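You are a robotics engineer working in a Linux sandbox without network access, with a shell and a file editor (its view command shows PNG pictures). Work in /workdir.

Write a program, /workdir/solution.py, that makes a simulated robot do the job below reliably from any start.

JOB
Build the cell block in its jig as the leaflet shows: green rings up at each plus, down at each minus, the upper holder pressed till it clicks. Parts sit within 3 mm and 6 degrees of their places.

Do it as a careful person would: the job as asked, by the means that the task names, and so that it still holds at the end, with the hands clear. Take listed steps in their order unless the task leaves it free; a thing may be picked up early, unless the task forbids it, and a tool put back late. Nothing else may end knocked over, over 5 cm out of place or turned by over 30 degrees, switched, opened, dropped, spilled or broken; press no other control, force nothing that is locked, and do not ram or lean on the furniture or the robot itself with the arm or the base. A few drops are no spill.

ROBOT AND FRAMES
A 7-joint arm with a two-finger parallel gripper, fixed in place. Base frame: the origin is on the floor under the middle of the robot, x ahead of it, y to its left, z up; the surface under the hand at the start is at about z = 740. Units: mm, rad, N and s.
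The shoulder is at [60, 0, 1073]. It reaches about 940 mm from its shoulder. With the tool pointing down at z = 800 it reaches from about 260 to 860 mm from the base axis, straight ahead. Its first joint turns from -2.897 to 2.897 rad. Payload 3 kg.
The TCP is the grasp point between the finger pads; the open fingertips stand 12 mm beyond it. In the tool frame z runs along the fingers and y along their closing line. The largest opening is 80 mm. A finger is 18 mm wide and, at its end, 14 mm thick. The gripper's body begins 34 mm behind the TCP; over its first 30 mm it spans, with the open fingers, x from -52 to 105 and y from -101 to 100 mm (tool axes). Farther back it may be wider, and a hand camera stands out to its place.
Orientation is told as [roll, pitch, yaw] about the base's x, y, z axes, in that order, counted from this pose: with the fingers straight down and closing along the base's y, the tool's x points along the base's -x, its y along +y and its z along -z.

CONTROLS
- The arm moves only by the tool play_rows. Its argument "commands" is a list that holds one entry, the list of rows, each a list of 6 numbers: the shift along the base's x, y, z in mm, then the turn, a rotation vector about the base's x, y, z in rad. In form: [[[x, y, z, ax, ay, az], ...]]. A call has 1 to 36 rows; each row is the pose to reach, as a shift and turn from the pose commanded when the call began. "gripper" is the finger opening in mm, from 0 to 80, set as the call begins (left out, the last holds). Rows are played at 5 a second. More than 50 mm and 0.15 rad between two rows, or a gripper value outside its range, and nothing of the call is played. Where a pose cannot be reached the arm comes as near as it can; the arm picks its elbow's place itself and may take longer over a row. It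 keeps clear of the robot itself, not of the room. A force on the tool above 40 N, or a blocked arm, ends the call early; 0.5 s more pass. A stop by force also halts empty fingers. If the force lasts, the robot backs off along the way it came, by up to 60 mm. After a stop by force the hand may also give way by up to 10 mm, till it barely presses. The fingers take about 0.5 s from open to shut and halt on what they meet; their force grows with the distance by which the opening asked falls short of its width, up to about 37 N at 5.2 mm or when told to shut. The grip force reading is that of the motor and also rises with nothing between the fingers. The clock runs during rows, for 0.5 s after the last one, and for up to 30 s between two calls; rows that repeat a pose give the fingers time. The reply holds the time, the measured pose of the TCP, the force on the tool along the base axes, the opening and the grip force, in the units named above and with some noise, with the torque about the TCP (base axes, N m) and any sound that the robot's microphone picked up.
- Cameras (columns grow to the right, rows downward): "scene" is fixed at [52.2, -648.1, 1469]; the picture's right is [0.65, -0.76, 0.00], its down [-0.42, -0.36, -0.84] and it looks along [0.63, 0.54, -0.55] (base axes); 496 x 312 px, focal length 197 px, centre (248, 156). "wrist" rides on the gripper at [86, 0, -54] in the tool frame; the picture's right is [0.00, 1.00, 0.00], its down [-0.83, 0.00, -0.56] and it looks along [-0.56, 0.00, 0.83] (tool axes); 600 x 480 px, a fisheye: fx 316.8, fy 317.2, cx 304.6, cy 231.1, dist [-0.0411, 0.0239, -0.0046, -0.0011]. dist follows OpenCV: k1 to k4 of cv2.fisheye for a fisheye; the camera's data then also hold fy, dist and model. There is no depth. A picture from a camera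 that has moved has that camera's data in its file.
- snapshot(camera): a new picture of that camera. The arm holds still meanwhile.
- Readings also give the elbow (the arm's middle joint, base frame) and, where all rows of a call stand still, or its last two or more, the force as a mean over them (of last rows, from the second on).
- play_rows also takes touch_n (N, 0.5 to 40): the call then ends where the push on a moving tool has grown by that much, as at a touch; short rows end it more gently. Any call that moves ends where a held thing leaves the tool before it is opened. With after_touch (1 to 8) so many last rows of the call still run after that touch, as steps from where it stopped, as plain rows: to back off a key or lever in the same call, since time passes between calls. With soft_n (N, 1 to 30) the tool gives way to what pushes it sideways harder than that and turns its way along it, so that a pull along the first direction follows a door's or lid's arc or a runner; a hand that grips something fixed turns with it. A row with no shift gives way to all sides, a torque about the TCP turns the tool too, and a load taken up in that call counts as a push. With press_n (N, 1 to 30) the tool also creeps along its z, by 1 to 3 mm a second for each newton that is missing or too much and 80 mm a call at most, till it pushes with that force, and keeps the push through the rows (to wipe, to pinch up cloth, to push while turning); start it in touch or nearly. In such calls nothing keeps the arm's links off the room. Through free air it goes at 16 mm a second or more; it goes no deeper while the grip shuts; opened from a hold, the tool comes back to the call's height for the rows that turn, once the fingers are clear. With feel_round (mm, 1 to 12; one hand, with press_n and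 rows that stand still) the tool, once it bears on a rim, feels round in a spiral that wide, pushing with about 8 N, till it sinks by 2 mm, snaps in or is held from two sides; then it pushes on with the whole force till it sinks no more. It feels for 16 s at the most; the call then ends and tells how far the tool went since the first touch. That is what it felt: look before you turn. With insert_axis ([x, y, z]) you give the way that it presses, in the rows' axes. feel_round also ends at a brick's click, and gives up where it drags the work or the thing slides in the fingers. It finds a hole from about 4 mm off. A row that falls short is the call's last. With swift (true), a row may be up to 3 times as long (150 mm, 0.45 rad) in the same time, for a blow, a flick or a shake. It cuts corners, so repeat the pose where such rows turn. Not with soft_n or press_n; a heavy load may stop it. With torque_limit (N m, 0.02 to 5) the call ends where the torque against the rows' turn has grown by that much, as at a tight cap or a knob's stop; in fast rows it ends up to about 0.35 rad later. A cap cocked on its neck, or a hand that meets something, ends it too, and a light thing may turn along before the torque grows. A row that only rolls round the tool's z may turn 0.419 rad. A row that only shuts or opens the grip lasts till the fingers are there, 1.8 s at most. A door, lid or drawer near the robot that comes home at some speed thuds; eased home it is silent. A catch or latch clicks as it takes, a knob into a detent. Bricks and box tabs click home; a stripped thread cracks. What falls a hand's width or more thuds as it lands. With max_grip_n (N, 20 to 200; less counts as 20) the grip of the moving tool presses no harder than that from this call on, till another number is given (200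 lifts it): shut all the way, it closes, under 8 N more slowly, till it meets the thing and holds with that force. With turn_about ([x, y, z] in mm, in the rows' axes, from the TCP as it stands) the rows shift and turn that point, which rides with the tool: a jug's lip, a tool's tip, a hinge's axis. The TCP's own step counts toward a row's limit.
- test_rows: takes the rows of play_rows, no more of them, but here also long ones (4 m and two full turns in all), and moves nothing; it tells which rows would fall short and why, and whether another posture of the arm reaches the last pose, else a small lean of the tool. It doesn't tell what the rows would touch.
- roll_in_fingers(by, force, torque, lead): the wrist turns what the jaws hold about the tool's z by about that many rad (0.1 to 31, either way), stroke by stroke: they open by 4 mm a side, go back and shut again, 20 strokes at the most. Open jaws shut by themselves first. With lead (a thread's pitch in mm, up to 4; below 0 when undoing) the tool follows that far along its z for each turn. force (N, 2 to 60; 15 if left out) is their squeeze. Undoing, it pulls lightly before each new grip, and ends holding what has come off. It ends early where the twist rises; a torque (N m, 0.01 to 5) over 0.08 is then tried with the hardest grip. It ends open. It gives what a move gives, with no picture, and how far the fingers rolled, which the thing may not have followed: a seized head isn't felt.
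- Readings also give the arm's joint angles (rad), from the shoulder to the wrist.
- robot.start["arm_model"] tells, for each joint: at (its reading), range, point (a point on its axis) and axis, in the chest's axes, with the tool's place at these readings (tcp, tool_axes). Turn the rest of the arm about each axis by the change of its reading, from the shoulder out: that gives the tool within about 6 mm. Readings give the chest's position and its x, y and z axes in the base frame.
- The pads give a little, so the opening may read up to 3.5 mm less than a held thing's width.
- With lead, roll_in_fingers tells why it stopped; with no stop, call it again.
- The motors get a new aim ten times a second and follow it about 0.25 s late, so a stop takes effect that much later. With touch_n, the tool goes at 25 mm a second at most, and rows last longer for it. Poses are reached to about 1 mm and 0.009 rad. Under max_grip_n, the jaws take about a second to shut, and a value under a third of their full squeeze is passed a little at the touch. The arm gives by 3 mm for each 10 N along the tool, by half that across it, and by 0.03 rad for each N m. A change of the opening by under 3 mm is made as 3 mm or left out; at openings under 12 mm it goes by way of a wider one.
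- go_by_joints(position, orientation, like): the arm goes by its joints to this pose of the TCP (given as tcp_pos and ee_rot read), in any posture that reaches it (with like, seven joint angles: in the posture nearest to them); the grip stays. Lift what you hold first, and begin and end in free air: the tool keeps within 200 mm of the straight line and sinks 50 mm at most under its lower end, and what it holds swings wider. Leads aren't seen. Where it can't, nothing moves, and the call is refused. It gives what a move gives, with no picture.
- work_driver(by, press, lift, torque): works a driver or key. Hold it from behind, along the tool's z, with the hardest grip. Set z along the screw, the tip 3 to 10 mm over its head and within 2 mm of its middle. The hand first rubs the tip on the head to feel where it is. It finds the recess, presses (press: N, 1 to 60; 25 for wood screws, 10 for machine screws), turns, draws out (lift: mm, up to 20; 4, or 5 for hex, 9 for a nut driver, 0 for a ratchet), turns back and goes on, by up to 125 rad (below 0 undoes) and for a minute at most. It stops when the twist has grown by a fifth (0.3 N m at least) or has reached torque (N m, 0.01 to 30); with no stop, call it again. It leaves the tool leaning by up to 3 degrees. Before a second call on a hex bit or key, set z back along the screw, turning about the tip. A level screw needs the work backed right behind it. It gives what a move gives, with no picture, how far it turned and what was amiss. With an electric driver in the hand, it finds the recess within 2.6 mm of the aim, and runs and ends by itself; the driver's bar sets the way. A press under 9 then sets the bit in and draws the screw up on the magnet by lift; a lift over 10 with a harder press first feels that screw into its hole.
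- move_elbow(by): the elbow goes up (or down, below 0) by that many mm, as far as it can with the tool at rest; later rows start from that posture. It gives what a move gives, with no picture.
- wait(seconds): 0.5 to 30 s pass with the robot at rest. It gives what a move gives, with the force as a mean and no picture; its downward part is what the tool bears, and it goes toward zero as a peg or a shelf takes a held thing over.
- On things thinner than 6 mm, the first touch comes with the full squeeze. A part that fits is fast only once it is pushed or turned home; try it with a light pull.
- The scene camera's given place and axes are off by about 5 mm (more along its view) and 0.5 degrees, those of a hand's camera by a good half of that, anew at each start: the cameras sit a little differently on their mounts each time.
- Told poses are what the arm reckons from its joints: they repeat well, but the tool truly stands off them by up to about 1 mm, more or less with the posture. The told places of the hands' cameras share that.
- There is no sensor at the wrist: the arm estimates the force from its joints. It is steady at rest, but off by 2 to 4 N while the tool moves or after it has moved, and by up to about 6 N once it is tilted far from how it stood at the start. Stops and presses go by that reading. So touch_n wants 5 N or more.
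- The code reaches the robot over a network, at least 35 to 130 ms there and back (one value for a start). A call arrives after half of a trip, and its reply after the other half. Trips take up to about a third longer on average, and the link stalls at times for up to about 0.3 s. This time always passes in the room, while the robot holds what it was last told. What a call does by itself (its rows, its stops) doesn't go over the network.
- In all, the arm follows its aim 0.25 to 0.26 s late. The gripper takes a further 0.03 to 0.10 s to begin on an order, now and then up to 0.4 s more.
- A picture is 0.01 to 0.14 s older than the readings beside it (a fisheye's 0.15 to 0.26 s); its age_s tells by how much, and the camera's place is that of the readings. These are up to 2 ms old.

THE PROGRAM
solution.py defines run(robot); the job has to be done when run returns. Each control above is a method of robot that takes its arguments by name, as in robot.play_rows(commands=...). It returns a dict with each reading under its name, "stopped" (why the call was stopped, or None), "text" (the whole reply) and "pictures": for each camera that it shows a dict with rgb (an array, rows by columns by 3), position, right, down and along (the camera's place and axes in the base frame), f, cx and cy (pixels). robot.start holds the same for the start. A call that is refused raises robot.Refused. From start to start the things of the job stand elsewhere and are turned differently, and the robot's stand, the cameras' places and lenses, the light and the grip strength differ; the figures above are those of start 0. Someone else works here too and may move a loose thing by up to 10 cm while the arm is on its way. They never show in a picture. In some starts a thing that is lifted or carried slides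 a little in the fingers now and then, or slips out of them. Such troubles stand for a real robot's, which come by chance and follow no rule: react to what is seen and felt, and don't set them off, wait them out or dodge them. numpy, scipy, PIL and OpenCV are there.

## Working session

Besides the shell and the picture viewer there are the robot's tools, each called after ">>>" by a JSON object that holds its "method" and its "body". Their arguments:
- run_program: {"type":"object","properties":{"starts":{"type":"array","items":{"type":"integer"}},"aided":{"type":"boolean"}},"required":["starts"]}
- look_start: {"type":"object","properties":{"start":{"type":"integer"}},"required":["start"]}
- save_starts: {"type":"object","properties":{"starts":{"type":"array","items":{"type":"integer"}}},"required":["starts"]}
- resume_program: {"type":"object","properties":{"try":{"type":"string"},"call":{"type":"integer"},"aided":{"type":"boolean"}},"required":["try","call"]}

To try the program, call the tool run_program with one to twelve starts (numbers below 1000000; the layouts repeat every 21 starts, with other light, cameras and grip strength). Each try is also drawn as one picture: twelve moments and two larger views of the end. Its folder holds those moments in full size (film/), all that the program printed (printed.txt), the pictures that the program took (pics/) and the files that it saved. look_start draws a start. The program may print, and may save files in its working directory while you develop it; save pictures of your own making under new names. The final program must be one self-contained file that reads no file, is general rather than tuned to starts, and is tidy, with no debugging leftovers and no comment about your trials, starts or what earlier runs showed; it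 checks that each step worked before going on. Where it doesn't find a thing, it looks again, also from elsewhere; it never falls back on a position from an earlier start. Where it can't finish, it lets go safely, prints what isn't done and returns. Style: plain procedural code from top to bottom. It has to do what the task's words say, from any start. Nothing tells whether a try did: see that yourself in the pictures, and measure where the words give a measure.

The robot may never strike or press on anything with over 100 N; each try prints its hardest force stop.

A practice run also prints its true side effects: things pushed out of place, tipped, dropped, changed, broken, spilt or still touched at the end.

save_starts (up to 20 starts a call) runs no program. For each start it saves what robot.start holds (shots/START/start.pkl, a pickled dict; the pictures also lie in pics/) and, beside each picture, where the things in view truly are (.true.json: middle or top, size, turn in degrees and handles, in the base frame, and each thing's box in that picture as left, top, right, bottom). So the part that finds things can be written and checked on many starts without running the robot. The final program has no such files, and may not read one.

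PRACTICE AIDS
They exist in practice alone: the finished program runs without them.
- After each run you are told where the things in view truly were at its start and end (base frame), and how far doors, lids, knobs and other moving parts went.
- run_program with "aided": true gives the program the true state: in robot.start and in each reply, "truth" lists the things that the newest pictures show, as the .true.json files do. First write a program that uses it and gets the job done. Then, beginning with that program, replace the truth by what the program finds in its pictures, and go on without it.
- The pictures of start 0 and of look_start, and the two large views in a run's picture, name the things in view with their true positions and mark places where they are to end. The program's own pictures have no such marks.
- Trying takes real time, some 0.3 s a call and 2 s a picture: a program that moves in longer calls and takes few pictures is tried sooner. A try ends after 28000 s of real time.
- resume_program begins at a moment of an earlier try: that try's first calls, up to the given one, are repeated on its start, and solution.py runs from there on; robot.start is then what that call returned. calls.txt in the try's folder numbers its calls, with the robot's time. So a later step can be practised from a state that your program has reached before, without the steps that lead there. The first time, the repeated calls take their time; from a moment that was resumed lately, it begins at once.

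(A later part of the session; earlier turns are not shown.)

```bash
cd /workdir; cat src/d_fit.py src/e_arm.py
```

```text
# ---------------------------------------------------------------- measuring poses

def first_hits(things, eye, directions):
    """Distance and colour of the first solid on each ray."""
    distance, colour = np.full(len(directions), np.inf), np.zeros(len(directions), int)
    for item in things:
        back = inv(item['pose'])
        o, d = move(back, eye), directions @ back[:3, :3].T
        for part in SHAPES[item['kind']]:
            along = d @ part['normals'].T + 1e-12
            t = (part['offsets'] - part['normals'] @ o) / along
            enter = np.where(along < 0, t, 0).max(1)
            hit = (enter < np.where(along > 0, t, np.inf).min(1)) & (enter < distance)
            distance[hit], colour[hit] = enter[hit], part['colour']
    return distance, colour


def outline(view, item, scene):
    """Points of a thing where its colour should meet another in this view, with the edge's normal."""
    parts = SHAPES[item['kind']]
    edges = np.vstack([part['edges'] for part in parts])
    colour = np.concatenate([np.full(len(part['edges']), part['colour']) for part in parts])
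    camera = camera_of(view)
    seen = inv(camera) @ item['pose']
    sight = inv(seen)[:3, 3] - edges[:, 0]
    keep = (sight * edges[:, 2]).sum(1) * (sight * edges[:, 3]).sum(1) < 0
    keep &= labels_at(view, project(move(seen, edges[:, 0]))) != HIDDEN
    if item['kind'] == 'jig':
        keep &= edges[:, 0, 2] > -1
    edges, colour, sight = edges[keep], colour[keep], sight[keep]
    points = edges[:, 0]
    pixels = project(move(seen, points))
    outward = np.cross(edges[:, 1], sight)
    outward *= np.sign((outward * (edges[:, 2] + edges[:, 3])).sum(1))[:, None]
    normals = unit(project(move(seen, points + 0.1 * edges[:, 1])) - pixels)[:, ::-1] * (1, -1)
    normals *= np.sign((normals * (project(move(seen, points + 0.1 * unit(outward))) - pixels)).sum(1))[:, None]
    probes = np.vstack([pixels + k * normals for k in (-1.5, 0.3, 2.5)])
    distance, met = first_hits(scene, camera[:3, 3], rays(probes) @ camera[:3, :3].T)
    distance, same = distance.reshape(3, -1), met.reshape(3, -1) == colour
    keep = same[0] & ~same[1:].any(0) & (distance[1] > np.linalg.norm(sight, axis=1) - 3)
    return points[keep], pixels[keep], normals[keep], colour[keep]


def find_edges(view, pixels, normals, colour, reach):
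    """How far out along each normal the colour really ends (pixels), and whether it does.

    Mere shading of the thing's own colour counts little.
    """
    s = np.arange(-reach - 3, reach + 3.01, 0.25)
    line = (pixels[:, None] + s[:, None] * normals[:, None]).astype(np.float32)
    beside = (normals[:, None, ::-1] * (1, -1)).astype(np.float32)
    rgb = sum(cv2.remap(view['rgb'], line + k * beside, None, cv2.INTER_CUBIC) for k in (-1, 0, 1)) / 3
    label = labels_at(view, line)
    inside = ((label & colour[:, None]) > 0).astype(float)
    own = unit((rgb * inside[..., None]).sum(1))[:, None] * np.where(colour == BLACK, 0, 0.85)[:, None, None]
    change = gaussian_filter1d(rgb, 2.5, axis=1, order=1) * 4
    slope = np.linalg.norm(change - unit(own) * (change * own).sum(2, keepdims=True), axis=2)
    inside = uniform_filter1d(inside, 7, axis=1)
    gate = np.clip(inside[:, 4:-20] - inside[:, 20:-4], 0, 1)
    peak = (slope[:, 12:-12] >= slope[:, 11:-13]) & (slope[:, 12:-12] >= slope[:, 13:-11])
    merit = peak * gate * np.sqrt(slope[:, 12:-12]) * np.exp(-0.5 * (s[12:-12] / reach) ** 2)
    i, k = np.arange(len(pixels)), merit.argmax(1)
    a, b, c = (slope[i, k + 12 + j] for j in (-1, 0, 1))
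    found = (merit[i, k] > 0) & (gate[i, k] > 0.4) & (b > 3) & (label[i, k + 24] != HIDDEN)
    return s[k + 12] + 0.125 * (a - c) / np.minimum(a - 2 * b + c, -1e-6), found


def fit(item, views, spread, others=(), reaches=(8, 5, 3, 2), pivot=np.eye(4), mount_spread=np.zeros(6), joined=()):
    """Fit a thing's outline to the views; returns its pose and the share of the outline that matches.

    The spreads say how far the pose (in the frame `pivot` of the thing) and the camera's mount may be off.
    The `joined` things move with it, and their outlines count too.
    """
    start, spreads = item['pose'] @ pivot, np.r_[spread, mount_spread]
    free, x, mount, share = np.flatnonzero(spreads), np.zeros(12), S['mount error'], 0.0
    group = [item, *joined]
    others = [other for other in others if not any(other is member for member in group)]
    offsets = [inv(item['pose']) @ member['pose'] for member in group]

    def placed(x):
        S['mount error'] = mount + x[6:]
        return start @ nudge(x[:6]) @ inv(pivot)

    for reach in reaches:
        matches, expected = [], 0
        moved = [thing(member['kind'], placed(x) @ offset) for member, offset in zip(group, offsets)]
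        for view, (member, offset) in product(views, zip(moved, offsets)):
            points, pixels, normals, colour = outline(view, member, moved + others)
            expected += len(points)
            if len(points):
                out, ok = find_edges(view, pixels, normals, colour, reach)
                matches.append((view, move(offset, points[ok]), (pixels + out[:, None] * normals)[ok], normals[ok]))
        count = sum(len(match[1]) for match in matches)
        if count < 8:
            return item['pose'], 0.0

        def errors(x):
            T = placed(x)
            return np.concatenate([((project(move(inv(camera_of(view)) @ T, points)) - pixels) * normals).sum(1)
                                   for view, points, pixels, normals in matches])

        for _ in range(5):
            e = errors(x)
            J = np.array([(errors(x + 0.01 * np.eye(12)[k]) - e) / 0.01 for k in free]).T
            w = min(1, 30 * len(views) / count) / 0.3 ** 2 / (1 + (e / (0.25 * reach)) ** 2)
            prior = 1 / spreads[free] ** 2
            x[free] -= np.linalg.solve(J.T @ (w[:, None] * J) + np.diag(prior), J.T @ (w * e) + prior * x[free])
        share = (abs(errors(x)) < 1.2).sum() / expected
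    return placed(x), share


# ---------------------------------------------------------------- searching

GRID = 2.0


def plan_view(views, middle, half, z):
    """The level z as the views agree on it: a function from colours to a map of their share."""
    x, y = np.meshgrid(*(m + np.arange(-half, half + 1, GRID) for m in middle[:2]))
    points = np.dstack([x, y, np.full_like(x, z)])
    shares = {}
    for view in views:
        camera = camera_of(view)
        down = (camera[2, 3] - z) / np.linalg.norm(points - camera[:3, 3], axis=2)
        near = down > 0.45
        label = labels_at(view, project(move(inv(camera), points[near])))
        for colour in np.unique(label[label != HIDDEN]):
            shares.setdefault(colour, np.zeros(x.shape, np.float32))[near] += (label == colour) * down[near] ** 3
    total = sum(shares.values()) + np.full(x.shape, 0.01, np.float32)
    return points, lambda colours: sum(share for colour, share in shares.items() if colour & colours) / total


def stencil(shapes, yaw, size):
    """A mask of these outlines, turned by yaw, with weights that add up to one."""
    mask = np.zeros((4 * size, 4 * size), np.uint8)
    for shape, value in shapes:
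        corners = shape['outline'] @ turn('z', yaw)[:2, :2].T * 4 / GRID + 2 * size - 0.5
        cv2.fillConvexPoly(mask, np.rint(corners).astype(np.int32), value)
    mask = cv2.resize(mask.astype(np.float32), (size, size), interpolation=cv2.INTER_AREA)
    return mask / mask.sum()


def patch(colours, weight, shapes, holes=()):
    return colours, weight, [(shape, 1) for shape in shapes] + [(hole, 0) for hole in holes]


def slab(x, y):
    return box(0, -x, x, -y, y, 0, 1)


def disc(r, x=0.0, y=0.0):
    return rod(0, x, y, r, 0, 1)


def blot(colours, x, y):
    """A rectangle of a colour, with something else around it."""
    return [patch(colours, 1, [slab(x - 2, y - 2)]), patch(colours, -1, [slab(x + 10, y + 10)], [slab(x + 3, y + 3)])]


# How things look from above: the level to look at, the turns to try, and patches of colour.
PATTERNS = {
    'jig': (TABLE + 10, range(0, 360, 4),
            [patch(ORANGE, 0.5, SHAPES['jig'][1:]),
             patch(GREY | RED, 0.5, [box(0, -111, 111, -59, 52, 0, 1)], [slab(96, 41)]),
             patch(GREY | RED, -0.5, [box(0, -124, 124, -71, 64, 0, 1)], [box(0, -116, 116, -63, 56, 0, 1)]),
             patch(RED, 1, [box(0, -70, 70, MARKS_AT - 6, MARKS_AT + 6, 0, 1)])]),
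    'lower holder': (TABLE + 8, range(0, 180, 4), blot(BLACK, 76, 30)),
    'upper holder': (TABLE + 10, range(0, 180, 4), blot(BLUE, 76, 30)),
    'stand': (TABLE + 10, range(0, 180, 5), blot(ORANGE, 47, 22)),
    'plate': (TABLE, range(0, 180, 6), blot(GREY, 22.5, 27)),
    'caddy': (TABLE + 6, range(0, 180, 5), blot(YELLOW, 66, 43)),
    'leaflet': (TABLE, range(0, 360, 3),
                [patch(GREY, 1, [box(0, -205, 205, 4, 40, 0, 1)]),
                 patch(GREY, -1, [box(0, -205, 205, -16, -4, 0, 1)]),
                 patch(GREY, -0.5, [box(0, s * 222, s * 250, 0, 20, 0, 1) for s in BOTH])]),
    'plus end': (TABLE + 73, [0], [patch(RING, 1, [disc(9.5)], [disc(5.5)]), patch(GREY, 0.3, [disc(3.5)]),
                                   patch(RING, -1, [disc(17)], [disc(13)])]),
    'minus end': (TABLE + 73, [0], [patch(GREY, 0.8, [disc(7)]), patch(PURPLE, 0.5, [disc(11)], [disc(8.5)]),
                                    patch(GREY, -1, [disc(14)], [disc(11)])]),
    'lying board': (TABLE + 4, range(0, 180, 4), blot(PCB | RING, 77, 33)),
    'lying holder': (TABLE + 28, range(0, 180, 4), blot(BLACK, 76, 20)),
    'lying cell': (TABLE + 11, range(0, 180, 6), blot(PURPLE, 35, 10)),
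}


def search(views, name, middle, half, least):
    """Places within `half` of `middle` that match a pattern, best first: (score, x, y, yaw)."""
    z, yaws, patches = PATTERNS[name]
    extent = max(np.linalg.norm(shape['outline'], axis=1).max() for _, _, shapes in patches for shape, _ in shapes)
    size = 2 * int(extent / GRID) + 3
    points, share = plan_view(views, middle, half + extent, z)
    maps = [np.asarray(share(colours), np.float32) for colours, _, _ in patches]
    best, best_yaw = np.full(points.shape[:2], -1.0), np.zeros(points.shape[:2])
    for yaw in yaws:
        score = sum(weight * cv2.filter2D(image, -1, stencil(shapes, yaw, size))
                    for image, (_, weight, shapes) in zip(maps, patches))
        best_yaw[score > best], best = yaw, np.maximum(best, score)
    peaks = (best > least) & (best == maximum_filter(best, size // 2))
    peaks &= (abs(points[..., :2] - middle[:2]) <= half).all(2)
    return sorted(zip(best[peaks], points[peaks, 0], points[peaks, 1], best_yaw[peaks]), reverse=True)


# ---------------------------------------------------------------- the arm

CRUISE = 920.0


def tool_pose(position, yaw, lean=(0, 0)):
    """Fingers down, turned by yaw, then leant by a level rotation vector (degrees)."""
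    return pose(position, nudge([0, 0, 0, *lean, 0])[:3, :3] @ turn('z', yaw) @ FINGERS_DOWN)


def angles_of(T):
    """The yaw and lean of a tool pose; the yaw is counted the way the wrist can turn."""
    axis = np.cross((0, 0, -1), T[:3, 2])
    lean = unit(axis)[:2] * np.degrees(np.arctan2(np.linalg.norm(axis), -T[2, 2]))
    yaw = yaw_of(nudge([0, 0, 0, *-lean, 0])[:3, :3] @ T[:3, :3] @ FINGERS_DOWN)
    middle = bearing(T[:3, 3]) + 45
    return np.r_[middle + wrap(yaw - middle), lean]


def reach_left(T):
    """How far the wrist is from the limits of its reach. Near the robot, the tool cannot lean far outward."""
    z = T[:3, 2]
    wrist = T[:3, 3] - 207 * z - SHOULDER
    along, outward = wrist @ z, np.degrees(np.arctan2(z[:2] @ unit(wrist[:2]), -z[2]))
    return min(719 - np.hypot(along, np.linalg.norm(wrist - along * z) - 88),
               np.linalg.norm(wrist[:2]) - max(220, 7 * outward + 95))


def note(reply):
    S['reading'] = reply
    S['heard'] |= set(str(reply.get('heard')).replace(',', ' ').split())
    S['tool'] = pose(reply['tcp_pos'], Rotation.from_euler('xyz', reply['ee_rot']).as_matrix() @ FINGERS_DOWN)


def leg(a, b, pace):
    """Poses along a straight way from a to b, with a soft start and end; pace is in mm per row."""
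    qa, qb = np.r_[a[:3, 3], angles_of(a)], np.r_[b[:3, 3], angles_of(b)]
    change = qb - qa
    count = int(max(np.linalg.norm(change[:3]) / pace, (abs(change[3]) + np.linalg.norm(change[4:])) / 6) + 1)
    t = np.arange(1, count + 1) / count
    t = t - 0.35 * np.sin(2 * np.pi * t) / (2 * np.pi)
    return [tool_pose(q[:3], q[3], q[4:]) for q in qa + t[:, None] * change]


def follow(path, **options):
    """Play these tool poses; returns why the arm stopped early, if it did."""
    while path:
        rows = []
        for T in path[:36]:
            rotation = Rotation.from_matrix(T[:3, :3] @ S['aim'][:3, :3].T).as_rotvec()
            if np.linalg.norm(rotation) > 2.8:
                break
            rows.append([float(x) for x in np.r_[T[:3, 3] - S['aim'][:3, 3], rotation]])
        note(S['robot'].play_rows(commands=[rows], **options))
        S['aim'], path = path[len(rows) - 1], path[len(rows):]
        stopped = S['reading']['stopped'] or ('out of reach' if 'out of reach' in S['reading']['text'] else None)
        if stopped:
            S['aim'] = S['tool']
            if 'left the tool' in stopped and S['held'] is not None:
                item, S['held'] = S['held'], None
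                raise Trouble(f"the {item['kind']} slipped out of the fingers")
            return stopped
    return None


def glide(*targets, pace=34, **options):
    """Go through free air by way of these poses, and come to rest."""
    path = [S['aim']]
    for T in targets:
        path += leg(path[-1], T, pace)
    stopped = follow(path[1:] + [path[-1]] * 2, **options)
    if stopped:
        raise Trouble(f'the arm stopped: {stopped}')


def aloft(T):
    """The pose above T, drawn in from the back of the bench, where the hand can turn and cruise."""
    p = T[:3, 3]
    return pose(polar(min(radius(p), 680), bearing(p), max(p[2], CRUISE)), T[:3, :3])


def above(T):
    return raised(T, max(0, CRUISE - T[2, 3]))


def travel(T, **options):
    """Go up, across and down to T."""
    here = S['aim']
    if np.linalg.norm(as_step(inv(here) @ T)[3:]) < 25 and min(here[2, 3], T[2, 3]) >= CRUISE:
        glide(T, **options)
    else:
        glide(above(here), aloft(here), aloft(T), above(T), T, **options)


def straighten_arm():
    """Over many moves the elbow wanders round to the side; bring it back in line with the arm."""
    if abs(S['reading']['joint angles'][2]) > 0.5:
        azimuth = bearing(S['aim'][:3, 3])
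        T, yaw = tool_pose(polar(460, azimuth, 1020), azimuth), float(np.radians(azimuth))
        travel(T)
        note(S['robot'].go_by_joints(position=T[:3, 3].tolist(), orientation=[0, 0, yaw],
                                     like=[yaw, -0.3, 0, 2.55, 0, 0.9, 0]))
        S['aim'] = T
        debug('straight', S['reading']['joint angles'], (S['tool'] - T)[:3, 3])


def settle(T, within=0.25):
    """Correct the arm's small errors until the measured pose is T."""
    for _ in range(4):
        error = as_step(inv(S['tool']) @ T)
        if np.linalg.norm(error[:2]) < within and abs(error[2]) < 2 * within and abs(error[3:]).max() < within:
            break
        glide(S['aim'] @ nudge(0.7 * error))
    S['aim'] = T


def fingers(opening, **options):
    """Set the fingers, and return the opening at which they come to rest."""
    follow([S['aim']] * 4, gripper=float(opening), **options)
    return S['reading']['opening']


def look():
    return make_view(S['robot'].snapshot(camera='wrist')['pictures']['wrist'], S['reading']['opening'])


def look_from(T, **options):
    travel(T, **options)
    return look()


def facing(target, yaw, distance, slant=0.0, lean=(0, 0)):
    """The tool pose whose camera is `distance` from the target, which it sees `slant` off the fingers' line."""
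    T = tool_pose((0, 0, 0), yaw, lean)
    sight = np.array([-np.sin(np.radians(slant)), 0, np.cos(np.radians(slant))])
    return pose(target - T[:3, :3] @ (S['mount'][:3, 3] + distance * sight), T[:3, :3])


def within_reach(T):
    """T, drawn toward the middle of the bench as far as the arm needs."""
    for _ in range(40):
        if reach_left(T) < 8:
            p = T[:3, 3]
            T = pose(polar(radius(p) + 10 * np.sign(600 - radius(p)), bearing(p), p[2]), T[:3, :3])
    return T
```

```bash
cd /workdir; cat src/f_find.py
```

```text
# ---------------------------------------------------------------- finding the things

def find_jig(view):
    views = [view]
    start = bearing(S['tool'][:3, 3])
    for azimuth in (0, -35, 35, None):
        for _, x, y, yaw in search(views, 'jig', polar(450, start / 2, 0), 550, 0.55):
            T, share = fit(thing('jig', flat(x, y, TABLE + 8.2, yaw)), views[-1:], [8, 8, 0, 0, 0, 4])
            if share > 0.35:
                return thing('jig', T)
        if azimuth is not None:
            views.append(look_from(tool_pose(polar(480, azimuth, 1040), azimuth)))
    raise Trouble('the jig was not found')


def camera_shift(views):
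    """How far the camera is off its told place, as the black tips of the open fingers show it."""
    black = np.mean([classify(view['rgb']) == BLACK for view in views], 0) > 0.7
    _, blobs = cv2.connectedComponents(black.astype(np.uint8))
    across, offsets = np.zeros((3, 3)), np.zeros(3)
    for side in BOTH:
        tip = np.array([3.0, side * 43.32, 0.85])
        u, v = project(move(inv(S['mount']), tip)).astype(int)
        sight = S['mount'][:3, :3] @ unit(S['rays'][blobs == np.median(blobs[v - 9:v + 10, u - 9:u + 10])].mean(0))
        across += np.eye(3) - np.outer(sight, sight)
        offsets += (np.eye(3) - np.outer(sight, sight)) @ (tip - S['mount'][:3, 3])
    return np.linalg.solve(across, offsets)


def calibrate(jig):
    """Look at the jig from several sides, and solve for its pose and the camera's true mount."""
    middle, ahead = jig['pose'][:3, 3], yaw_of(jig['pose']) + 90
    views = [look_from(facing(middle, ahead + yaw, distance, slant))
             for yaw, distance, slant in ((-80, 270, 22), (0, 330, 30), (0, 250, 0), (90, 270, 22), (170, 270, 15))]
    S['mount error'] = np.r_[camera_shift(views), 0, 0, 0]
    jig['pose'], share = fit(jig, views, [8, 8, 0.2, 0.15, 0.15, 3], reaches=(8, 5, 3, 2, 2),
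                             mount_spread=[0.1, 0.05, 0.1, 0.7, 0.7, 0.7])
    if share < 0.5:
        raise Trouble('the jig could not be measured')
    return views


def read_marks(jig, views):
    """The sign of each column: 1 where the jig's strip has a red plus, else -1."""
    cross = np.array([(0, 0, 0), (3, 0, 0), (-3, 0, 0), (0, 3, 0), (0, -3, 0)])
    shares = [colour_share(views, move(jig['pose'], cross + (u, MARKS_AT, 0)), RED) for u in COLUMNS]
    debug('marks', np.array(shares))
    return [1 if share > max(shares) / 2 else -1 for share in shares]


def survey(jig):
    """Pictures of the whole bench, from other places each time."""
    straighten_arm()
    S['surveys'] += 1
    inner, aside = ((470, 0), (410, 8), (440, -8))[S['surveys'] % 3]
    stops = [(inner, a) for a in (40, 11, -18, -47)] + [(720, a) for a in (-50, -29, -8, 13, 34)]
    views = []
    for distance, azimuth in stops:
        azimuth += bearing(jig['pose'][:3, 3]) + aside
        glide(tool_pose(polar(distance, azimuth, 1020), azimuth))
        views.append(look())
    return views


def known(kind, placed=None):
    return [item for item in S['things'] if item['kind'] == kind and placed in (None, 'placed' in item)]


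def nearby(item, distance=170):
    """The other things that may hide this one."""
    return [other for other in S['things'] if other is not item and other['kind'] != 'leaflet'
            and np.linalg.norm(other['pose'][:2, 3] - item['pose'][:2, 3]) < distance]


def best_views(views, point, count=3):
    """The views that show a point, and what is around it, from nearest by."""
    around = point + 40 * np.array([(0, 0, 0), (1, 0, 0), (-1, 0, 0), (0, 1, 0), (0, -1, 0)])
    costs = []
    for view in views:
        hidden = labels_at(view, project(move(inv(camera_of(view)), around))) == HIDDEN
        costs.append(np.inf if hidden[0] else np.linalg.norm(camera_of(view)[:3, 3] - point) + 100 * hidden.sum())
    return [views[k] for k in np.argsort(costs)[:count] if costs[k] < np.inf]


def end_up(item):
    """1 for a thing the right way up, -1 for one upside down, 0 for one on its side."""
    return int(round(item['pose'][2, 2] / 1.4))


def refit(item, views, shift=4.0, rise=0.6, reaches=(8, 5, 3, 2), joined=(), may_turn=True, may_tilt=False):
    """Fit a thing that rests on something: it is free to shift and turn, but as a rule hardly to rise, nor to tilt."""
    spin = 0 if not may_turn or (item['kind'] == 'cell' and end_up(item)) else shift
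    return fit(item, views, [shift, shift, rise, 6 * may_tilt, 6 * may_tilt, spin], nearby(item), reaches,
               pose(rotation=item['pose'][:3, :3].T), joined=joined)


def band_shows(cell, views):
    """Whether the white band shows at that end of a lying cell which is taken for plus."""
    return colour_share(views, move(raised(cell, 10.3), [(0, 0, z) for z in (27, 28.6, 30)]), GREY) > 0.7


def refit_loose(item, views):
    """Fit a loose thing. If it fits poorly as it is, it may have come to lie on something else."""
    kind, lying = item['kind'], end_up(item) == 0
    T, share = refit(item, views, may_tilt=lying and kind == 'lower holder')
    if share < 0.65 and (lying or kind not in ('cell', 'board', 'stand')):
        propped, better = max((refit(thing(kind, raised(item['pose'], height)), views, 5.0, 5.0, (12, 8, 5, 3, 2),
                                     may_tilt=True) for height in (0, 10, 22)), key=lambda result: result[1])
        if better > max(0.5, share + 0.15) and move(propped, cloud(kind))[:, 2].min() > TABLE - 3:
            debug('propped', kind, desc(propped), share, better)
            T, share = propped, better
    return T, share


def guesses(pattern, x, y, yaw):
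    """The kind of thing and the poses that a match of a pattern stands for."""
    if pattern.endswith('end'):
        in_caddy = any((abs(move(inv(caddy['pose']), (x, y, TABLE))) < (66, 43, 9)).all() for caddy in known('caddy'))
        return 'cell', [pose((x, y, TABLE + 35 + 6 * in_caddy), turn('x', 0 if pattern == 'plus end' else 180))]
    if pattern == 'lying cell':
        return 'cell', [flat(x, y, TABLE + 10.3, yaw + a) @ pose((5, 0, 0), turn('y', 90)) for a in (0, 180)]
    if pattern == 'lying holder':
        return 'lower holder', [flat(x, y, TABLE + 32, yaw + a) @ pose((0, v, 0), turn('x', 105))
                                for a in (0, 180) for v in (0, 12)]
    if pattern == 'lying board':
        return 'board', [flat(x, y, TABLE + 3, yaw + a) @ pose((0, 33, 0), turn('x', 90)) for a in (0, 180)]
    if pattern == 'stand':
        return 'board', [flat(x, y, TABLE + 7.5, yaw) @ pose((u, v, 0)) for u in (0, -20, 20) for v in (-17, 0, 17)]
    return pattern, [flat(x, y, TABLE, yaw)]


def add_things(pattern, views, wanted, least, least_share=0.4):
    """Add up to `wanted` things that match a pattern and whose outline confirms it."""
    jig = S['jig']['pose']
    # The block's place is left out, and for the grey plates all of the grey jig.
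    left_out = (115, 58) if pattern == 'plate' else (80, 32)
    if wanted <= 0:
        return
    for _, x, y, yaw in search(views, pattern, polar(600, bearing(jig[:3, 3]) - 8, 0), 640, least)[:wanted + 8]:
        if wanted <= 0 or radius((x, y)) > 1000 or (abs(move(inv(jig), (x, y, 0))[:2]) < left_out).all():
            continue
        kind, poses = guesses(pattern, x, y, yaw)
        showing = best_views(views, poses[0][:3, 3])
        fits = [refit_loose(thing(kind, T), showing) for T in poses]
        if pattern == 'lying cell':
            fits = [(T, share + (0.2 if band_shows(T, showing) else -0.2)) for T, share in fits]
        T, share = max(fits, key=lambda result: result[1])
        if share > least_share and all(np.linalg.norm(T[:2, 3] - other['pose'][:2, 3]) > 15 for other in known(kind)):
            S['things'].append(thing(kind, T))
            wanted -= 1


def take_stock():
    """Survey the bench and list anew all that is not yet built in."""
    jig = S['jig']
    views = S['survey'] = survey(jig)
    S['things'] = [item for item in S['things'] if 'placed' in item]
    S['things'] += [thing('leaflet', flat(x, y, TABLE, yaw) @ pose(rotation=turn('x', -30))) for _, x, y, yaw
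                    in search(views, 'leaflet', polar(850, bearing(jig['pose'][:3, 3]) - 5, 0), 200, 0.6)[:1]]
    add_things('caddy', views, 2, 0.4)
    for pattern, least in (('plus end', 0.42), ('minus end', 0.6), ('lying cell', 0.25)):
        add_things(pattern, views, PARTS['cell'] - len(known('cell')), least)
    for kind in ('lower holder', 'upper holder', 'plate'):
        add_things(kind, views, PARTS[kind] - len(known(kind)), 0.4)
    add_things('lying holder', views, 1 - len(known('lower holder')), 0.3)
    # In its stand the board shows little of itself; unless it lies somewhere, a faint match will do.
    for pattern, least_share in (('stand', 0.45), ('lying board', 0.4), ('stand', 0.2)):
        add_things(pattern, views, 1 - len(known('board')), 0.3, least_share)
    for board in filter(end_up, known('board', placed=False)):
        S['stand'] = thing('stand', raised(board['pose'], -7.5))
    S['things'] += [S['stand']] if 'stand' in S else []


def free_spot(without):
    """A place on the bare mat, in easy reach and far from the other things."""
    middle = bearing(S['jig']['pose'][:3, 3])
    around = np.array([(x, y, 0) for x in range(-100, 101, 25) for y in range(-100, 101, 25)])

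    def merit(spot):
        room = np.linalg.norm(obstacles(spot, without)[:, :2] - spot[:2], axis=1).min(initial=170)
        bare = colour_share(best_views(S['survey'], spot, 1) or S['survey'], spot + around, MAT)
        return room + 200 * bare - abs(radius(spot) - 560) / 5 - abs(bearing(spot) - middle) / 2

    return max((polar(r, middle + a, TABLE) for r in range(440, 681, 40) for a in range(-42, 43, 6)), key=merit)
```

```bash
cd /workdir; cat src/g_plan.py
```

```text
# ---------------------------------------------------------------- choosing a grasp

def cloud(kind):
    """Points that fill a thing's shape."""
    clouds = S.setdefault('clouds', {})
    if kind not in clouds:
        points = []
        for part in SHAPES[kind]:
            low, high = np.r_[part['outline'].min(0), part['z'][0]], np.r_[part['outline'].max(0), part['z'][1]]
            axes = [np.linspace(a, b, int((b - a) / 9) + 2) for a, b in zip(low, high)]
            grid = np.stack(np.meshgrid(*axes), -1).reshape(-1, 3)
            edges = part['edges'][:, 0]
            points += [grid[(grid @ part['normals'].T <= part['offsets'] + 0.01).all(1)],
                       edges[(edges[:, 2] > high[2] - 0.01) | (np.arange(len(edges)) % 5 == 0)]]
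        clouds[kind] = np.vstack(points)
    return clouds[kind]


def obstacles(middle, *without):
    points = np.vstack([move(item['pose'], cloud(item['kind'])) for item in S['things']
                        if not any(item is other for other in without)])
    return points[np.linalg.norm(points[:, :2] - middle[:2], axis=1) < 330]


def clearance(T, opening, points):
    """The least distance of fingers, hand, camera and wrist from these points and from the bench."""
    y = opening / 2
    boxes = np.array([[(-9, y, -3), (9, y + 14, 12)], [(-10, y, -34), (10, y + 22, -3)],
                      [(-52, -101, -260), (52, 101, -34)], [(52, -35, -120), (105, 35, -34)]], float)
    wrist = 88 * unit(move(inv(T), SHOULDER) * (1, 1, 0)) - (0, 0, 207)
    lowest = T[2, 3] + np.minimum(boxes[:, 0] * T[2, :3], boxes[:, 1] * T[2, :3]).sum(1).min()
    p = move(inv(T), points[points[:, 2] > lowest - 12])
    gaps = [np.linalg.norm(p - wrist, axis=1).min(initial=82) - 70]
    p[:, 1] = abs(p[:, 1])
    gaps += [np.linalg.norm(np.maximum(np.maximum(low - p, p - high), 0), axis=1).min(initial=12) for low, high in boxes]
    return min(*gaps, 4 * (lowest - TABLE))


def grasp(item, point, yaw, tilt, width, room=12, cost=0.0, drop=0.0, roll=0.0, twist=0.0):
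    """A way to hold a thing: the tool at a point, tilted about the fingers' closing line.

    `drop` is how far over its seat the thing has to be let go. With `roll` or `twist` the fingers
    stand askew to the thing, and swing it round by that much as they close.
    """
    T = tool_pose(point, yaw) @ pose(rotation=turn('y', tilt))
    return {'grip': inv(T) @ item['pose'], 'width': width, 'drop': drop,
            'opening': min(80, width + room + (abs(roll) + abs(twist)) / 2),
            'skew': turn('ZXZ', [yaw + twist, roll, -yaw]),
            'cost': cost + abs(tilt) / 2 + abs(twist) + 2 * abs(roll)}


def tool_on(item, hold):
    """Where the tool has to be for this grasp."""
    T = item['pose'] @ inv(hold['grip'])
    return turned(T, hold['skew'], T[:3, 3])


def either_way(largest, steps=(0, 7, 14, 22, 30, 37, 43, 50)):
    return sorted({side * angle for angle in steps for side in BOTH if angle <= largest})


def cell_grasps(cell, roughly):
    middle, axis = cell['pose'][:3, 3], cell['pose'][:3, 2]
    if end_up(cell):
        top, yaws = middle + 35 * end_up(cell) * axis, range(0, 360, 15)
        return ([grasp(cell, top - (0, 0, depth), yaw, tilt, 21, cost=8 - depth, roll=roll)
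                 for depth in (8, 0) for yaw in yaws for tilt in either_way(50 if roughly else 30)
                 for roll in either_way(32 * roughly, (0, 12, 24, 32))]
                + [grasp(cell, top + (0, 0, 3.5), yaw, 0, 21, cost=25, drop=8.5) for yaw in yaws if not roughly])
    along = np.degrees(np.arctan2(axis[1], axis[0]))
    across = [grasp(cell, middle + x * axis + (0, 0, 6 + abs(tilt) / 30 + high), along + a, tilt, 21,
                    cost=abs(x) / 10 + 3 * high, twist=twist)
              for x in (0, 30, -30) for a in (0, 180) for tilt in either_way(43) for high in (0, 3.5)
              for twist in either_way(30, (0, 15, 30))]
    return across + [grasp(cell, middle + (0, 0, 6 + abs(tilt) / 30), along + a, tilt, 70, cost=15)
                     for a in (90, 270) for tilt in either_way(43)]


def grasps(item, roughly=False):
    """Ways to hold a thing for building it in or, `roughly`, just for bringing it nearer."""
    kind, standing = item['kind'], end_up(item)
    if kind == 'cell':
        return cell_grasps(item, roughly)
    # The grips are worked out on a level copy at the origin; they hold for the thing however it lies.
    copy = thing(kind, pose(rotation=turn('x', 0 if standing else 90)))
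    if kind == 'lower holder' and not standing:
        return [grasp(copy, (x, -along, 7), yaw, tilt, 8.7, 16, abs(along - 40) / 4)
                for x in (78, -78) for along in (28, 40, 50) for yaw in (90, 270) for tilt in either_way(43)]
    if kind == 'lower holder':
        return [grasp(copy, (x, 0, 74.5 + abs(tilt) / 12), yaw, tilt, 4.6, 18)
                for x in (80, -80) for yaw in (90, 270) for tilt in either_way(43 if roughly else 14)]
    if kind == 'upper holder':
        return [grasp(copy, (x, 0, 14.5 + abs(tilt) / 15), yaw, tilt, 59.5, cost=abs(x) / 3)
                for x in either_way(49 * roughly, (0, 24.5, 49)) for yaw in (0, 180)
                for tilt in either_way(37 if roughly else 22)]
    if kind == 'plate':
        return [grasp(copy, (0, 0, 15 + abs(tilt) / 12), yaw, tilt, 14 if yaw % 180 else 0.6, 16, yaw % 180 / 6,
                      twist=twist)
                for yaw in range(0, 360, 90 if roughly else 180) for tilt in either_way(43 if roughly else 30)
                for twist in either_way(30 * (roughly and yaw % 180 == 0), (0, 15, 30))]
    if not standing:
        return [grasp(copy, (x, -33, high + min(3, abs(tilt) / 6)), yaw, tilt, 65.8, 14,
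                      abs(x) / 4 + abs(tilt) + 2 * abs(twist) + 2 * high, twist=twist)
                for x in either_way(60, (0, 20, 40, 60)) for yaw in (0, 180) for tilt in either_way(37)
                for twist in either_way(12, (0, 12)) for high in (11, 13)]
    if not roughly:
        return [grasp(copy, (0, 0, 67), yaw, 0, 1.6, 18, drop=16) for yaw in (0, 180)]
    return [grasp(copy, (x, 0, 66 + abs(tilt) / 12), yaw, tilt, 1.6, 18, abs(x) / 6 + 2 * abs(twist), twist=twist)
            for x in either_way(70, (0, 25, 50, 70)) for yaw in (0, 180) for tilt in either_way(50)
            for twist in either_way(25, (0, 7, 14, 20, 25))]


def rating(T, opening, points):
    """What it costs to put the hand at T; infinite where it cannot go."""
    wrist = angles_of(T)[0] - bearing(T[:3, 3])
    reach = min(reach_left(T), reach_left(above(T)))
    if T[2, 2] > -0.6 or abs(wrist - 45) > 150 or reach < 3:
        return np.inf
    gap = clearance(T, opening, points)
    return np.inf if gap < 1.2 else 40 / gap + abs(wrist - 30) / 60 + 6 * max(0, 8 - reach)


def best_seat(hold, seats, points):
    """Of the poses that a held thing may end in, the one that suits the hand best: (cost, pose)."""
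    return min(((rating(raised(seat, hold['drop'] + 1.5) @ inv(hold['grip']), hold['width'] + 6, points), seat)
                for seat in seats), key=lambda option: option[0])


def times_tried(T):
    """How often the hand has gone for a thing at this place, and from this side."""
    steps = [as_step(inv(T) @ earlier) for earlier in S['tried']]
    return sum(np.linalg.norm(step[:3]) < 15 and np.linalg.norm(step[3:]) < 10 for step in steps)


def choose_grasp(item, seats, options, ignoring=()):
    """The best grasp that serves both for picking a thing up and for setting it on one of the seats."""
    here, there = obstacles(item['pose'][:3, 3], item, *ignoring), obstacles(seats[0][:3, 3], item)
    everything = np.vstack([here, move(item['pose'], cloud(item['kind']))])
    best, choice = np.inf, None
    for hold in sorted(options, key=lambda hold: hold['cost']):
        if hold['cost'] + 6 > best:
            break
        T = tool_on(item, hold)
        cost = hold['cost'] + rating(T, hold['opening'], here)
        way_in = [T] + [raised(backed(T, 45), z) for z in (0, 15, 30, 45, 60)]
        if (cost + 3 < best and reach_left(above(way_in[1])) > 2
                and all(reach_left(U) > 2 and clearance(U, hold['opening'], everything) > 1.2 for U in way_in)):
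            cost += best_seat(hold, seats, there)[0] + 8 * times_tried(T)
            if cost < best:
                best, choice = cost, hold
    return choice
```

```bash
cd /workdir; cat src/h_hand.py
```

```text
# ---------------------------------------------------------------- picking and placing

# For each kind, heights over its seat: where it hovers for a last look, and where it may first touch.
HOVER = {'lower holder': 30, 'cell': 85, 'board': 90, 'upper holder': 35, 'plate': 30}
ENTRY = {'lower holder': 8, 'cell': 13.5, 'board': 70.5, 'upper holder': 10, 'plate': 3}


def locate(item, views):
    """Measure a thing where it is expected."""
    T, share = refit_loose(item, views)
    debug('locate', item['kind'], T[:3, 3] - item['pose'][:3, 3], round(share, 2))
    if share < 0.4:
        raise Trouble(f"the {item['kind']} is not where it was")
    item['pose'] = T


def locate_from_above(item, views):
    """Edge-on the board looks like the mat, so from above it is followed by its stand."""
    seen = S['stand'] if item['kind'] == 'board' and end_up(item) else item
    offset = inv(seen['pose']) @ item['pose']
    locate(seen, views)
    item['pose'] = seen['pose'] @ offset


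def pick(item, hold):
    """Take two last looks at a thing, come at it along the fingers and grip it."""
    T = tool_on(item, hold)
    S['tried'].append(T)
    yaw, *lean = angles_of(T)
    over, ready, points = within_reach(facing(T[:3, 3], yaw, 150, 8, lean)), backed(T, 45), obstacles(T[:3, 3])
    while over[2, 3] < CRUISE and any(clearance(U, hold['opening'], points) < 10
                                      for U in leg(over, raised(ready, over[2, 3] - ready[2, 3]), 15) + [over]):
        over = raised(over, 15)
    views = [look_from(over, gripper=float(hold['opening']))]
    locate_from_above(item, views)
    ready = backed(tool_on(item, hold), 45)
    glide(raised(ready, max(0, over[2, 3] - ready[2, 3])), ready, pace=20)
    views.append(look())
    locate_from_above(item, views[1:])
    locate_from_above(item, views)
    T = tool_on(item, hold)
    glide(backed(T, 25), touch_n=12)
    settle(backed(T, 25), 0.4)
    if item['kind'] == 'board' and not end_up(item):
        push_down(backed(T, -4), 6)
        S['aim'] = S['tool']
    else:
        glide(T, pace=5, touch_n=12)
    close_on(item, hold)


def close_on(item, hold):
    """Shut the fingers. They centre and square the thing, so only errors along their faces remain."""
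    error = as_step(inv(tool_on(item, hold)) @ S['tool'])
    grip = inv(nudge(error * (1, 0, 1, 0, 1, 0))) @ hold['grip']
    width = fingers(0)
    debug('pick', item['kind'], error, 'width', width, S['reading']['gripper_force'])
    if not -4 < width - hold['width'] < 2:
        raise Trouble(f"the fingers missed the {item['kind']}")
    S['held'] = item
    item.update(hold=hold, grip=grip, pose=S['tool'] @ grip)


def lift():
    glide(raised(S['aim'], 25), pace=8)


def over_the_block(item, view):
    """The board's lit edge is as pale as the mat; over the jig, though, any green will do for it."""
    if item['kind'] != 'board':
        return view
    return dict(view, label=np.where(view['label'] == MAT, PCB, view['label']))


def board_overhang(board, view, height):
    """How much farther toward the camera than expected the held board's green runs, at this height on it."""
    grip, x = board['grip'], np.arange(40, 105, 0.25)
    lines = [[(np.sign(grip[0, 0]) * u, v, height) for u in x] for v in np.arange(-4.5, 4.6, 0.5)]
    pixels = project(move(inv(camera_of(view)) @ view['tool'] @ grip, lines)).astype(np.float32)
    r, g, b = cv2.split(cv2.remap(view['rgb'], pixels, None, cv2.INTER_LINEAR))
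    green = ((g - np.maximum(r, b)) / (g + 20)).max(0) > 0.12
    return x[np.cumsum(green - 0.7).argmax()] - 76.9


def measure_board(board, view):
    """Edge-on, the held board shows just how it stands sideways and where it ends; tells whether it hangs true."""
    grip = board['grip']
    board['pose'] = view['tool'] @ grip
    T, share = fit(board, [over_the_block(board, view)], [0, 1, 0, 0.25, 0, 0.25], nearby(board), (5, 3, 2), inv(grip))
    board['grip'] = inv(view['tool']) @ T
    overhang = board_overhang(board, view, 0)
    debug('board', as_step(board['grip'] @ inv(grip)), round(share, 2), 'overhang', overhang)
    board['grip'] = pose((np.clip(overhang, -8, 8), 0, 0)) @ board['grip']
    return abs(overhang) < 2.5


def measure_grip(item, view):
    """Find how the held thing sits in the fingers: as it was gripped, unless it has clearly slid or swung."""
    item['pose'] = view['tool'] @ item['grip']
    pivot, others, view = inv(item['grip']), nearby(item), over_the_block(item, view)
    trials = [(0, 0, [0.2, 1, 0.3, 0.6, 0.2, 0.6], 0.0), (0, 0, [0.4, 1, 2, 0.6, 5, 0.6], 0.06)]
    trials += [(slide, swing, [0.4, 1, 3, 0.6, 5, 0.6], 0.12)
               for slide, swing in [(4 * k, 0) for k in range(5)] + [(0, a) for a in (-16, -8, 8, 16)]]
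    fits = []
    for slide, swing, spread, penalty in trials:
        start = raised(view['tool'] @ pose(rotation=turn('y', swing)) @ item['grip'], -slide)
        T, share = fit(thing(item['kind'], start), [view], spread, others, (10, 6, 3, 2) if penalty else (5, 3, 2), pivot)
        fits.append((share - penalty, T))
    share, T = max(fits, key=lambda result: result[0])
    debug('grip', as_step(inv(view['tool']) @ T @ pivot), [round(float(f[0]), 2) for f in fits])
    if share < 0.3:
        raise Trouble(f"the {item['kind']} is not in the fingers as it should be")
    item['pose'], item['grip'] = T, inv(view['tool']) @ T


def measure_base(base, view):
    """Where the view shows the thing that is built on. Its place is noted; its height is known and stays."""
    cells = known('cell', placed=True) if base['kind'] == 'lower holder' else []
    # The upper holder hides all but one end of the block and the jig, which does not tell how they are turned.
    hidden = S['held'] is not None and S['held']['kind'] == 'upper holder'
    T, share = refit(base, [view], 1.0, 0.5, (6, 4, 3, 2), cells + [S['jig']] * hidden, may_turn=not hidden)
    debug('base', as_step(inv(base['pose']) @ T), round(share, 2))
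    if share < 0.3:
        raise Trouble(f"the {base['kind']} is not where it was")
    if not hidden:
        change = levelled(T, base['pose'][2, 3]) @ inv(base['pose'])
        for member in [base] + cells:
            member['pose'] = change @ member['pose']
    return T


def push_down(goal, force, pace=2):
    """Go down toward a pose until the push reaches this force; returns the height that is left."""
    follow(leg(S['aim'], goal, pace) + [goal] * 2, touch_n=force)
    return S['tool'][2, 3] - goal[2, 3]


def thread_board(board, goal):
    """Enter the board between the posts: one corner first, that corner against its post, then the other."""
    grip = board['grip']
    side, seat = np.sign(grip[0, 0]), raised(goal, -board['hold']['drop']) @ grip
    glide(*(seat @ pose((side * shift, 0, height))
            @ turned(np.eye(4), turn('y', side * tilt), np.array([side * 77, 0, 0])) @ inv(grip)
            for shift, height, tilt in ((-2, 73.5, 3), (-2, 65.5, 3), (1.2, 65.5, 3), (1.2, 65.5, 1.5), (1.2, 65, 0),
                                        (0, 64, 0))), pace=1.5)


def ease_on(goal):
    """Push the upper holder onto the cells, going along wherever its lead-ins steer it; tells whether it is on."""
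    for _ in range(4):
        left = push_down(raised(goal, -2), 14) - 2
        debug('down', as_step(inv(goal) @ S['tool']), S['reading']['contact_force'])
        if not 5.5 < left < 8.2:
            break
        goal = pose((S['tool'] - goal)[:3, 3] * (1.2, 1.2, 0)) @ goal
        glide(raised(goal, left + 1.5))
    return left < 7


def lower(item, goal):
    """Lower a held thing into its seat; tells whether it is in."""
    kind = item['kind']
    if kind == 'upper holder':
        return ease_on(goal)
    if kind == 'board':
        thread_board(item, goal)
        debug('threaded', as_step(inv(goal) @ S['tool']), S['reading']['contact_force'])
    left = push_down(raised(goal, -1), 9) - 1
    debug('down', as_step(inv(goal) @ S['tool']), S['reading']['contact_force'])
    if kind == 'board':
        overhang = board_overhang(item, look(), 54)
        debug('overhang', overhang)
        return left < 4 and abs(overhang) < 4
    # Feeling round would swing a cell that is held by its very end, and with a plate it would drag the block.
    if item['hold']['drop'] or kind == 'plate':
        return left < 1.2
    if left > 4:
        follow([S['aim']] * 4, press_n=9, feel_round=3, insert_axis=[0, 0, -1])
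        S['aim'] = S['tool']
        debug('felt', as_step(inv(goal) @ S['tool']), [l for l in S['reading']['text'].split('\n') if 'touch' in l])
    return S['tool'][2, 3] < goal[2, 3] + 4


def let_go():
    """Open the fingers a little and draw them off."""
    item, S['held'] = S['held'], None
    fingers(max(item.pop('hold')['width'] + 6, 12))
    lift()


def hover_over(item, base, seats):
    """Carry the held thing over the one of its seats (poses on the thing `base`) that suits the hand best."""
    _, seat = best_seat(item['hold'], [base['pose'] @ seat for seat in seats], obstacles(base['pose'][:3, 3], item))
    travel(raised(seat, HOVER[item['kind']]) @ inv(item['grip']))
    return inv(base['pose']) @ seat


def insert(item, base, seats):
    """Line the held thing up with its seat by sight, and lower it in; where it catches, try a little to the side."""
    kind, seat = item['kind'], hover_over(item, base, seats)
    for aside in ((0, 0), (0, 0), (0.9, 0), (-0.9, 0), (0, 0.9), (0, -0.9), (0.7, 0.7), (-0.7, -0.7)):
        view = look()
        if kind != 'board':
            measure_grip(item, view)
        elif not measure_board(item, view):
            regrip_board(item)
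            seat = hover_over(item, base, seats)
            continue
        T = measure_base(base, view) @ pose((*aside, 0)) @ seat @ inv(item['grip'])
        glide(raised(T, HOVER[kind]), pace=12)
        if not follow(leg(S['aim'], raised(T, ENTRY[kind] + 3), 5), touch_n=12):
            settle(raised(T, ENTRY[kind] + 3))
            debug('settled', as_step(inv(raised(T, ENTRY[kind] + 3)) @ S['tool']), S['reading']['contact_force'])
            if lower(item, raised(T, item['hold']['drop'])):
                item['pose'] = base['pose'] @ seat
                return
        glide(raised(S['aim'], T[2, 3] + HOVER[kind] - S['aim'][2, 3]), pace=8)
    raise Trouble(f'the {kind} would not go in')


def land(item, seats, force=8):
    """Carry the held thing to one of these poses on the mat, and lower it till it bears."""
    cost, seat = best_seat(dict(item['hold'], drop=0), seats, obstacles(seats[0][:3, 3], item))
    if cost == np.inf:
        raise Trouble(f"there is no way to put the {item['kind']} down")
    travel(raised(seat, 40) @ inv(item['grip']))
    if item['kind'] == 'cell':
        measure_grip(item, look())
    T = seat @ inv(item['grip'])
    glide(raised(T, 40), pace=12, touch_n=12)
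    if not follow(leg(S['aim'], raised(T, 15), 5), touch_n=12):
        settle(raised(T, 15), 0.4)
    push_down(raised(T, -force / 4), force, 1.5)
    debug('landed', as_step(inv(T) @ S['tool']), S['reading']['contact_force'])
    item['pose'] = seat


def across_the_block():
    """The poses in which the board lies flat on the cells and juts out over an end of the block."""
    block = known('lower holder', placed=True)[0]['pose']
    return [block @ flat(0, 0, 0, yaw) @ flat(37, 0, 75.5, 90) @ pose(rotation=turn('x', 90)) for yaw in (0, 180)]


def take_by_its_faces(board):
    """Lay the board, pinched by its edges, across the block; then scoop it up from the side by its upper edge."""
    land(board, across_the_block())
    let_go()
    glide(raised(S['aim'], 50))
    locate(board, [look()])
    board['pose'] = board['pose'] @ pose(rotation=turn('x', -25))
    hold = min((grasp(thing('board', np.eye(4)), (0, 0, 58), yaw, 0, 1.6) for yaw in (0, 180)),
               key=lambda hold: abs(angles_of(tool_on(board, hold))[0] - 45))
    T = tool_on(board, hold)
    travel(backed(T, 45), gripper=70.0)
    settle(S['aim'], 0.5)
    glide(T, pace=5, touch_n=12)
    for opening in (55, 40, 25, 12):
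        fingers(opening)
    close_on(board, hold)
    lift()


def regrip_board(board):
    """Stand the held board on the mat, which squares it, and take it anew: from straight above, by its middle."""
    land(board, on_the_mat(board, 1), 12)
    hold = max(grasps(board), key=lambda hold: tool_on(board, hold)[:3, 1] @ S['aim'][:3, 1])
    fingers(12)
    S['held'] = None
    glide(tool_on(board, hold), pace=8)
    settle(tool_on(board, hold), 0.4)
    close_on(board, hold)
    lift()


def on_the_mat(item, sign):
    """The poses in which a thing can be left at a free spot; `sign` tells which end is up, or is 0 to lay it down."""
    tilts, roll = [90 - 90 * sign], 0 if sign else np.degrees(np.arctan2(*item['pose'][2, :2]))
    if item['kind'] == 'cell' and end_up(item) and not sign:
        # A standing cell cannot be laid flat, but from this slant it falls over.
        tilts = [90 - 50 * end_up(item)]
    if item['kind'] == 'lower holder' and not end_up(item):
        # On its side the holder leans on its posts; it rights itself once it is most of the way up.
        tilts = [15, 30] if sign else [111]
    rests = [pose(rotation=turn('XZ', [tilt, roll])) for tilt in tilts]
    x, y, z = free_spot(item)
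    return [flat(x, y, z - move(rest, cloud(item['kind']))[:, 2].min(), yaw) @ rest
            for rest in rests for yaw in range(0, 360, 15)]


def parts_in_the_way(item, seats):
    """The loose parts that have to go before the hand can get at a thing."""
    parts = [part for kind in PARTS if kind != 'board' for part in known(kind, placed=False) if part is not item]
    parts.sort(key=lambda part: np.linalg.norm(part['pose'][:3, 3] - item['pose'][:3, 3]))
    for count in range(6):
        hold = choose_grasp(item, seats, grasps(item, roughly=True), parts[:count])
        if hold is not None:
            return [part for part in parts[:count]
                    if clearance(tool_on(item, hold), hold['opening'], move(part['pose'], cloud(part['kind']))) < 2]
    raise Trouble(f"the {item['kind']} is out of reach")


def move_aside(item, seats):
    hold = choose_grasp(item, seats, grasps(item, roughly=True))
    if hold is None:
        raise Trouble(f"the {item['kind']} is out of reach")
    debug('nearer', item['kind'], item['pose'][:3, 3], angles_of(tool_on(item, hold)), as_step(pose(rotation=hold['skew']))[3:], seats[0][:3, 3])
    pick(item, hold)
    lift()
    land(item, seats)
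    let_go()


def make_room(item, sign):
    for part in parts_in_the_way(item, on_the_mat(item, sign)):
        move_aside(part, on_the_mat(part, end_up(part)))


def bring_nearer(item, sign):
    """Move a thing that is too far off, hemmed in, lying or upside down to where it can be gripped properly."""
    if end_up(item) == -sign:
        make_room(item, 0)
        move_aside(item, on_the_mat(item, 0))
        raise Trouble('a cell stood the wrong way up and has been tipped over')
    if end_up(item) == 0 and choose_grasp(item, on_the_mat(item, sign), grasps(item, roughly=True)) is None:
        make_room(item, 0)
        # The hand can stand a thing up best when the end that has to go up points away from the robot.
        move_aside(item, [T for T in on_the_mat(item, 0) if sign * T[:2, 2] @ unit(T[:2, 3] - SHOULDER[:2]) > 0.3])
    make_room(item, sign)
    move_aside(item, on_the_mat(item, sign))
    if item['kind'] == 'lower holder':
        item['pose'] = levelled(item['pose'], TABLE)
```

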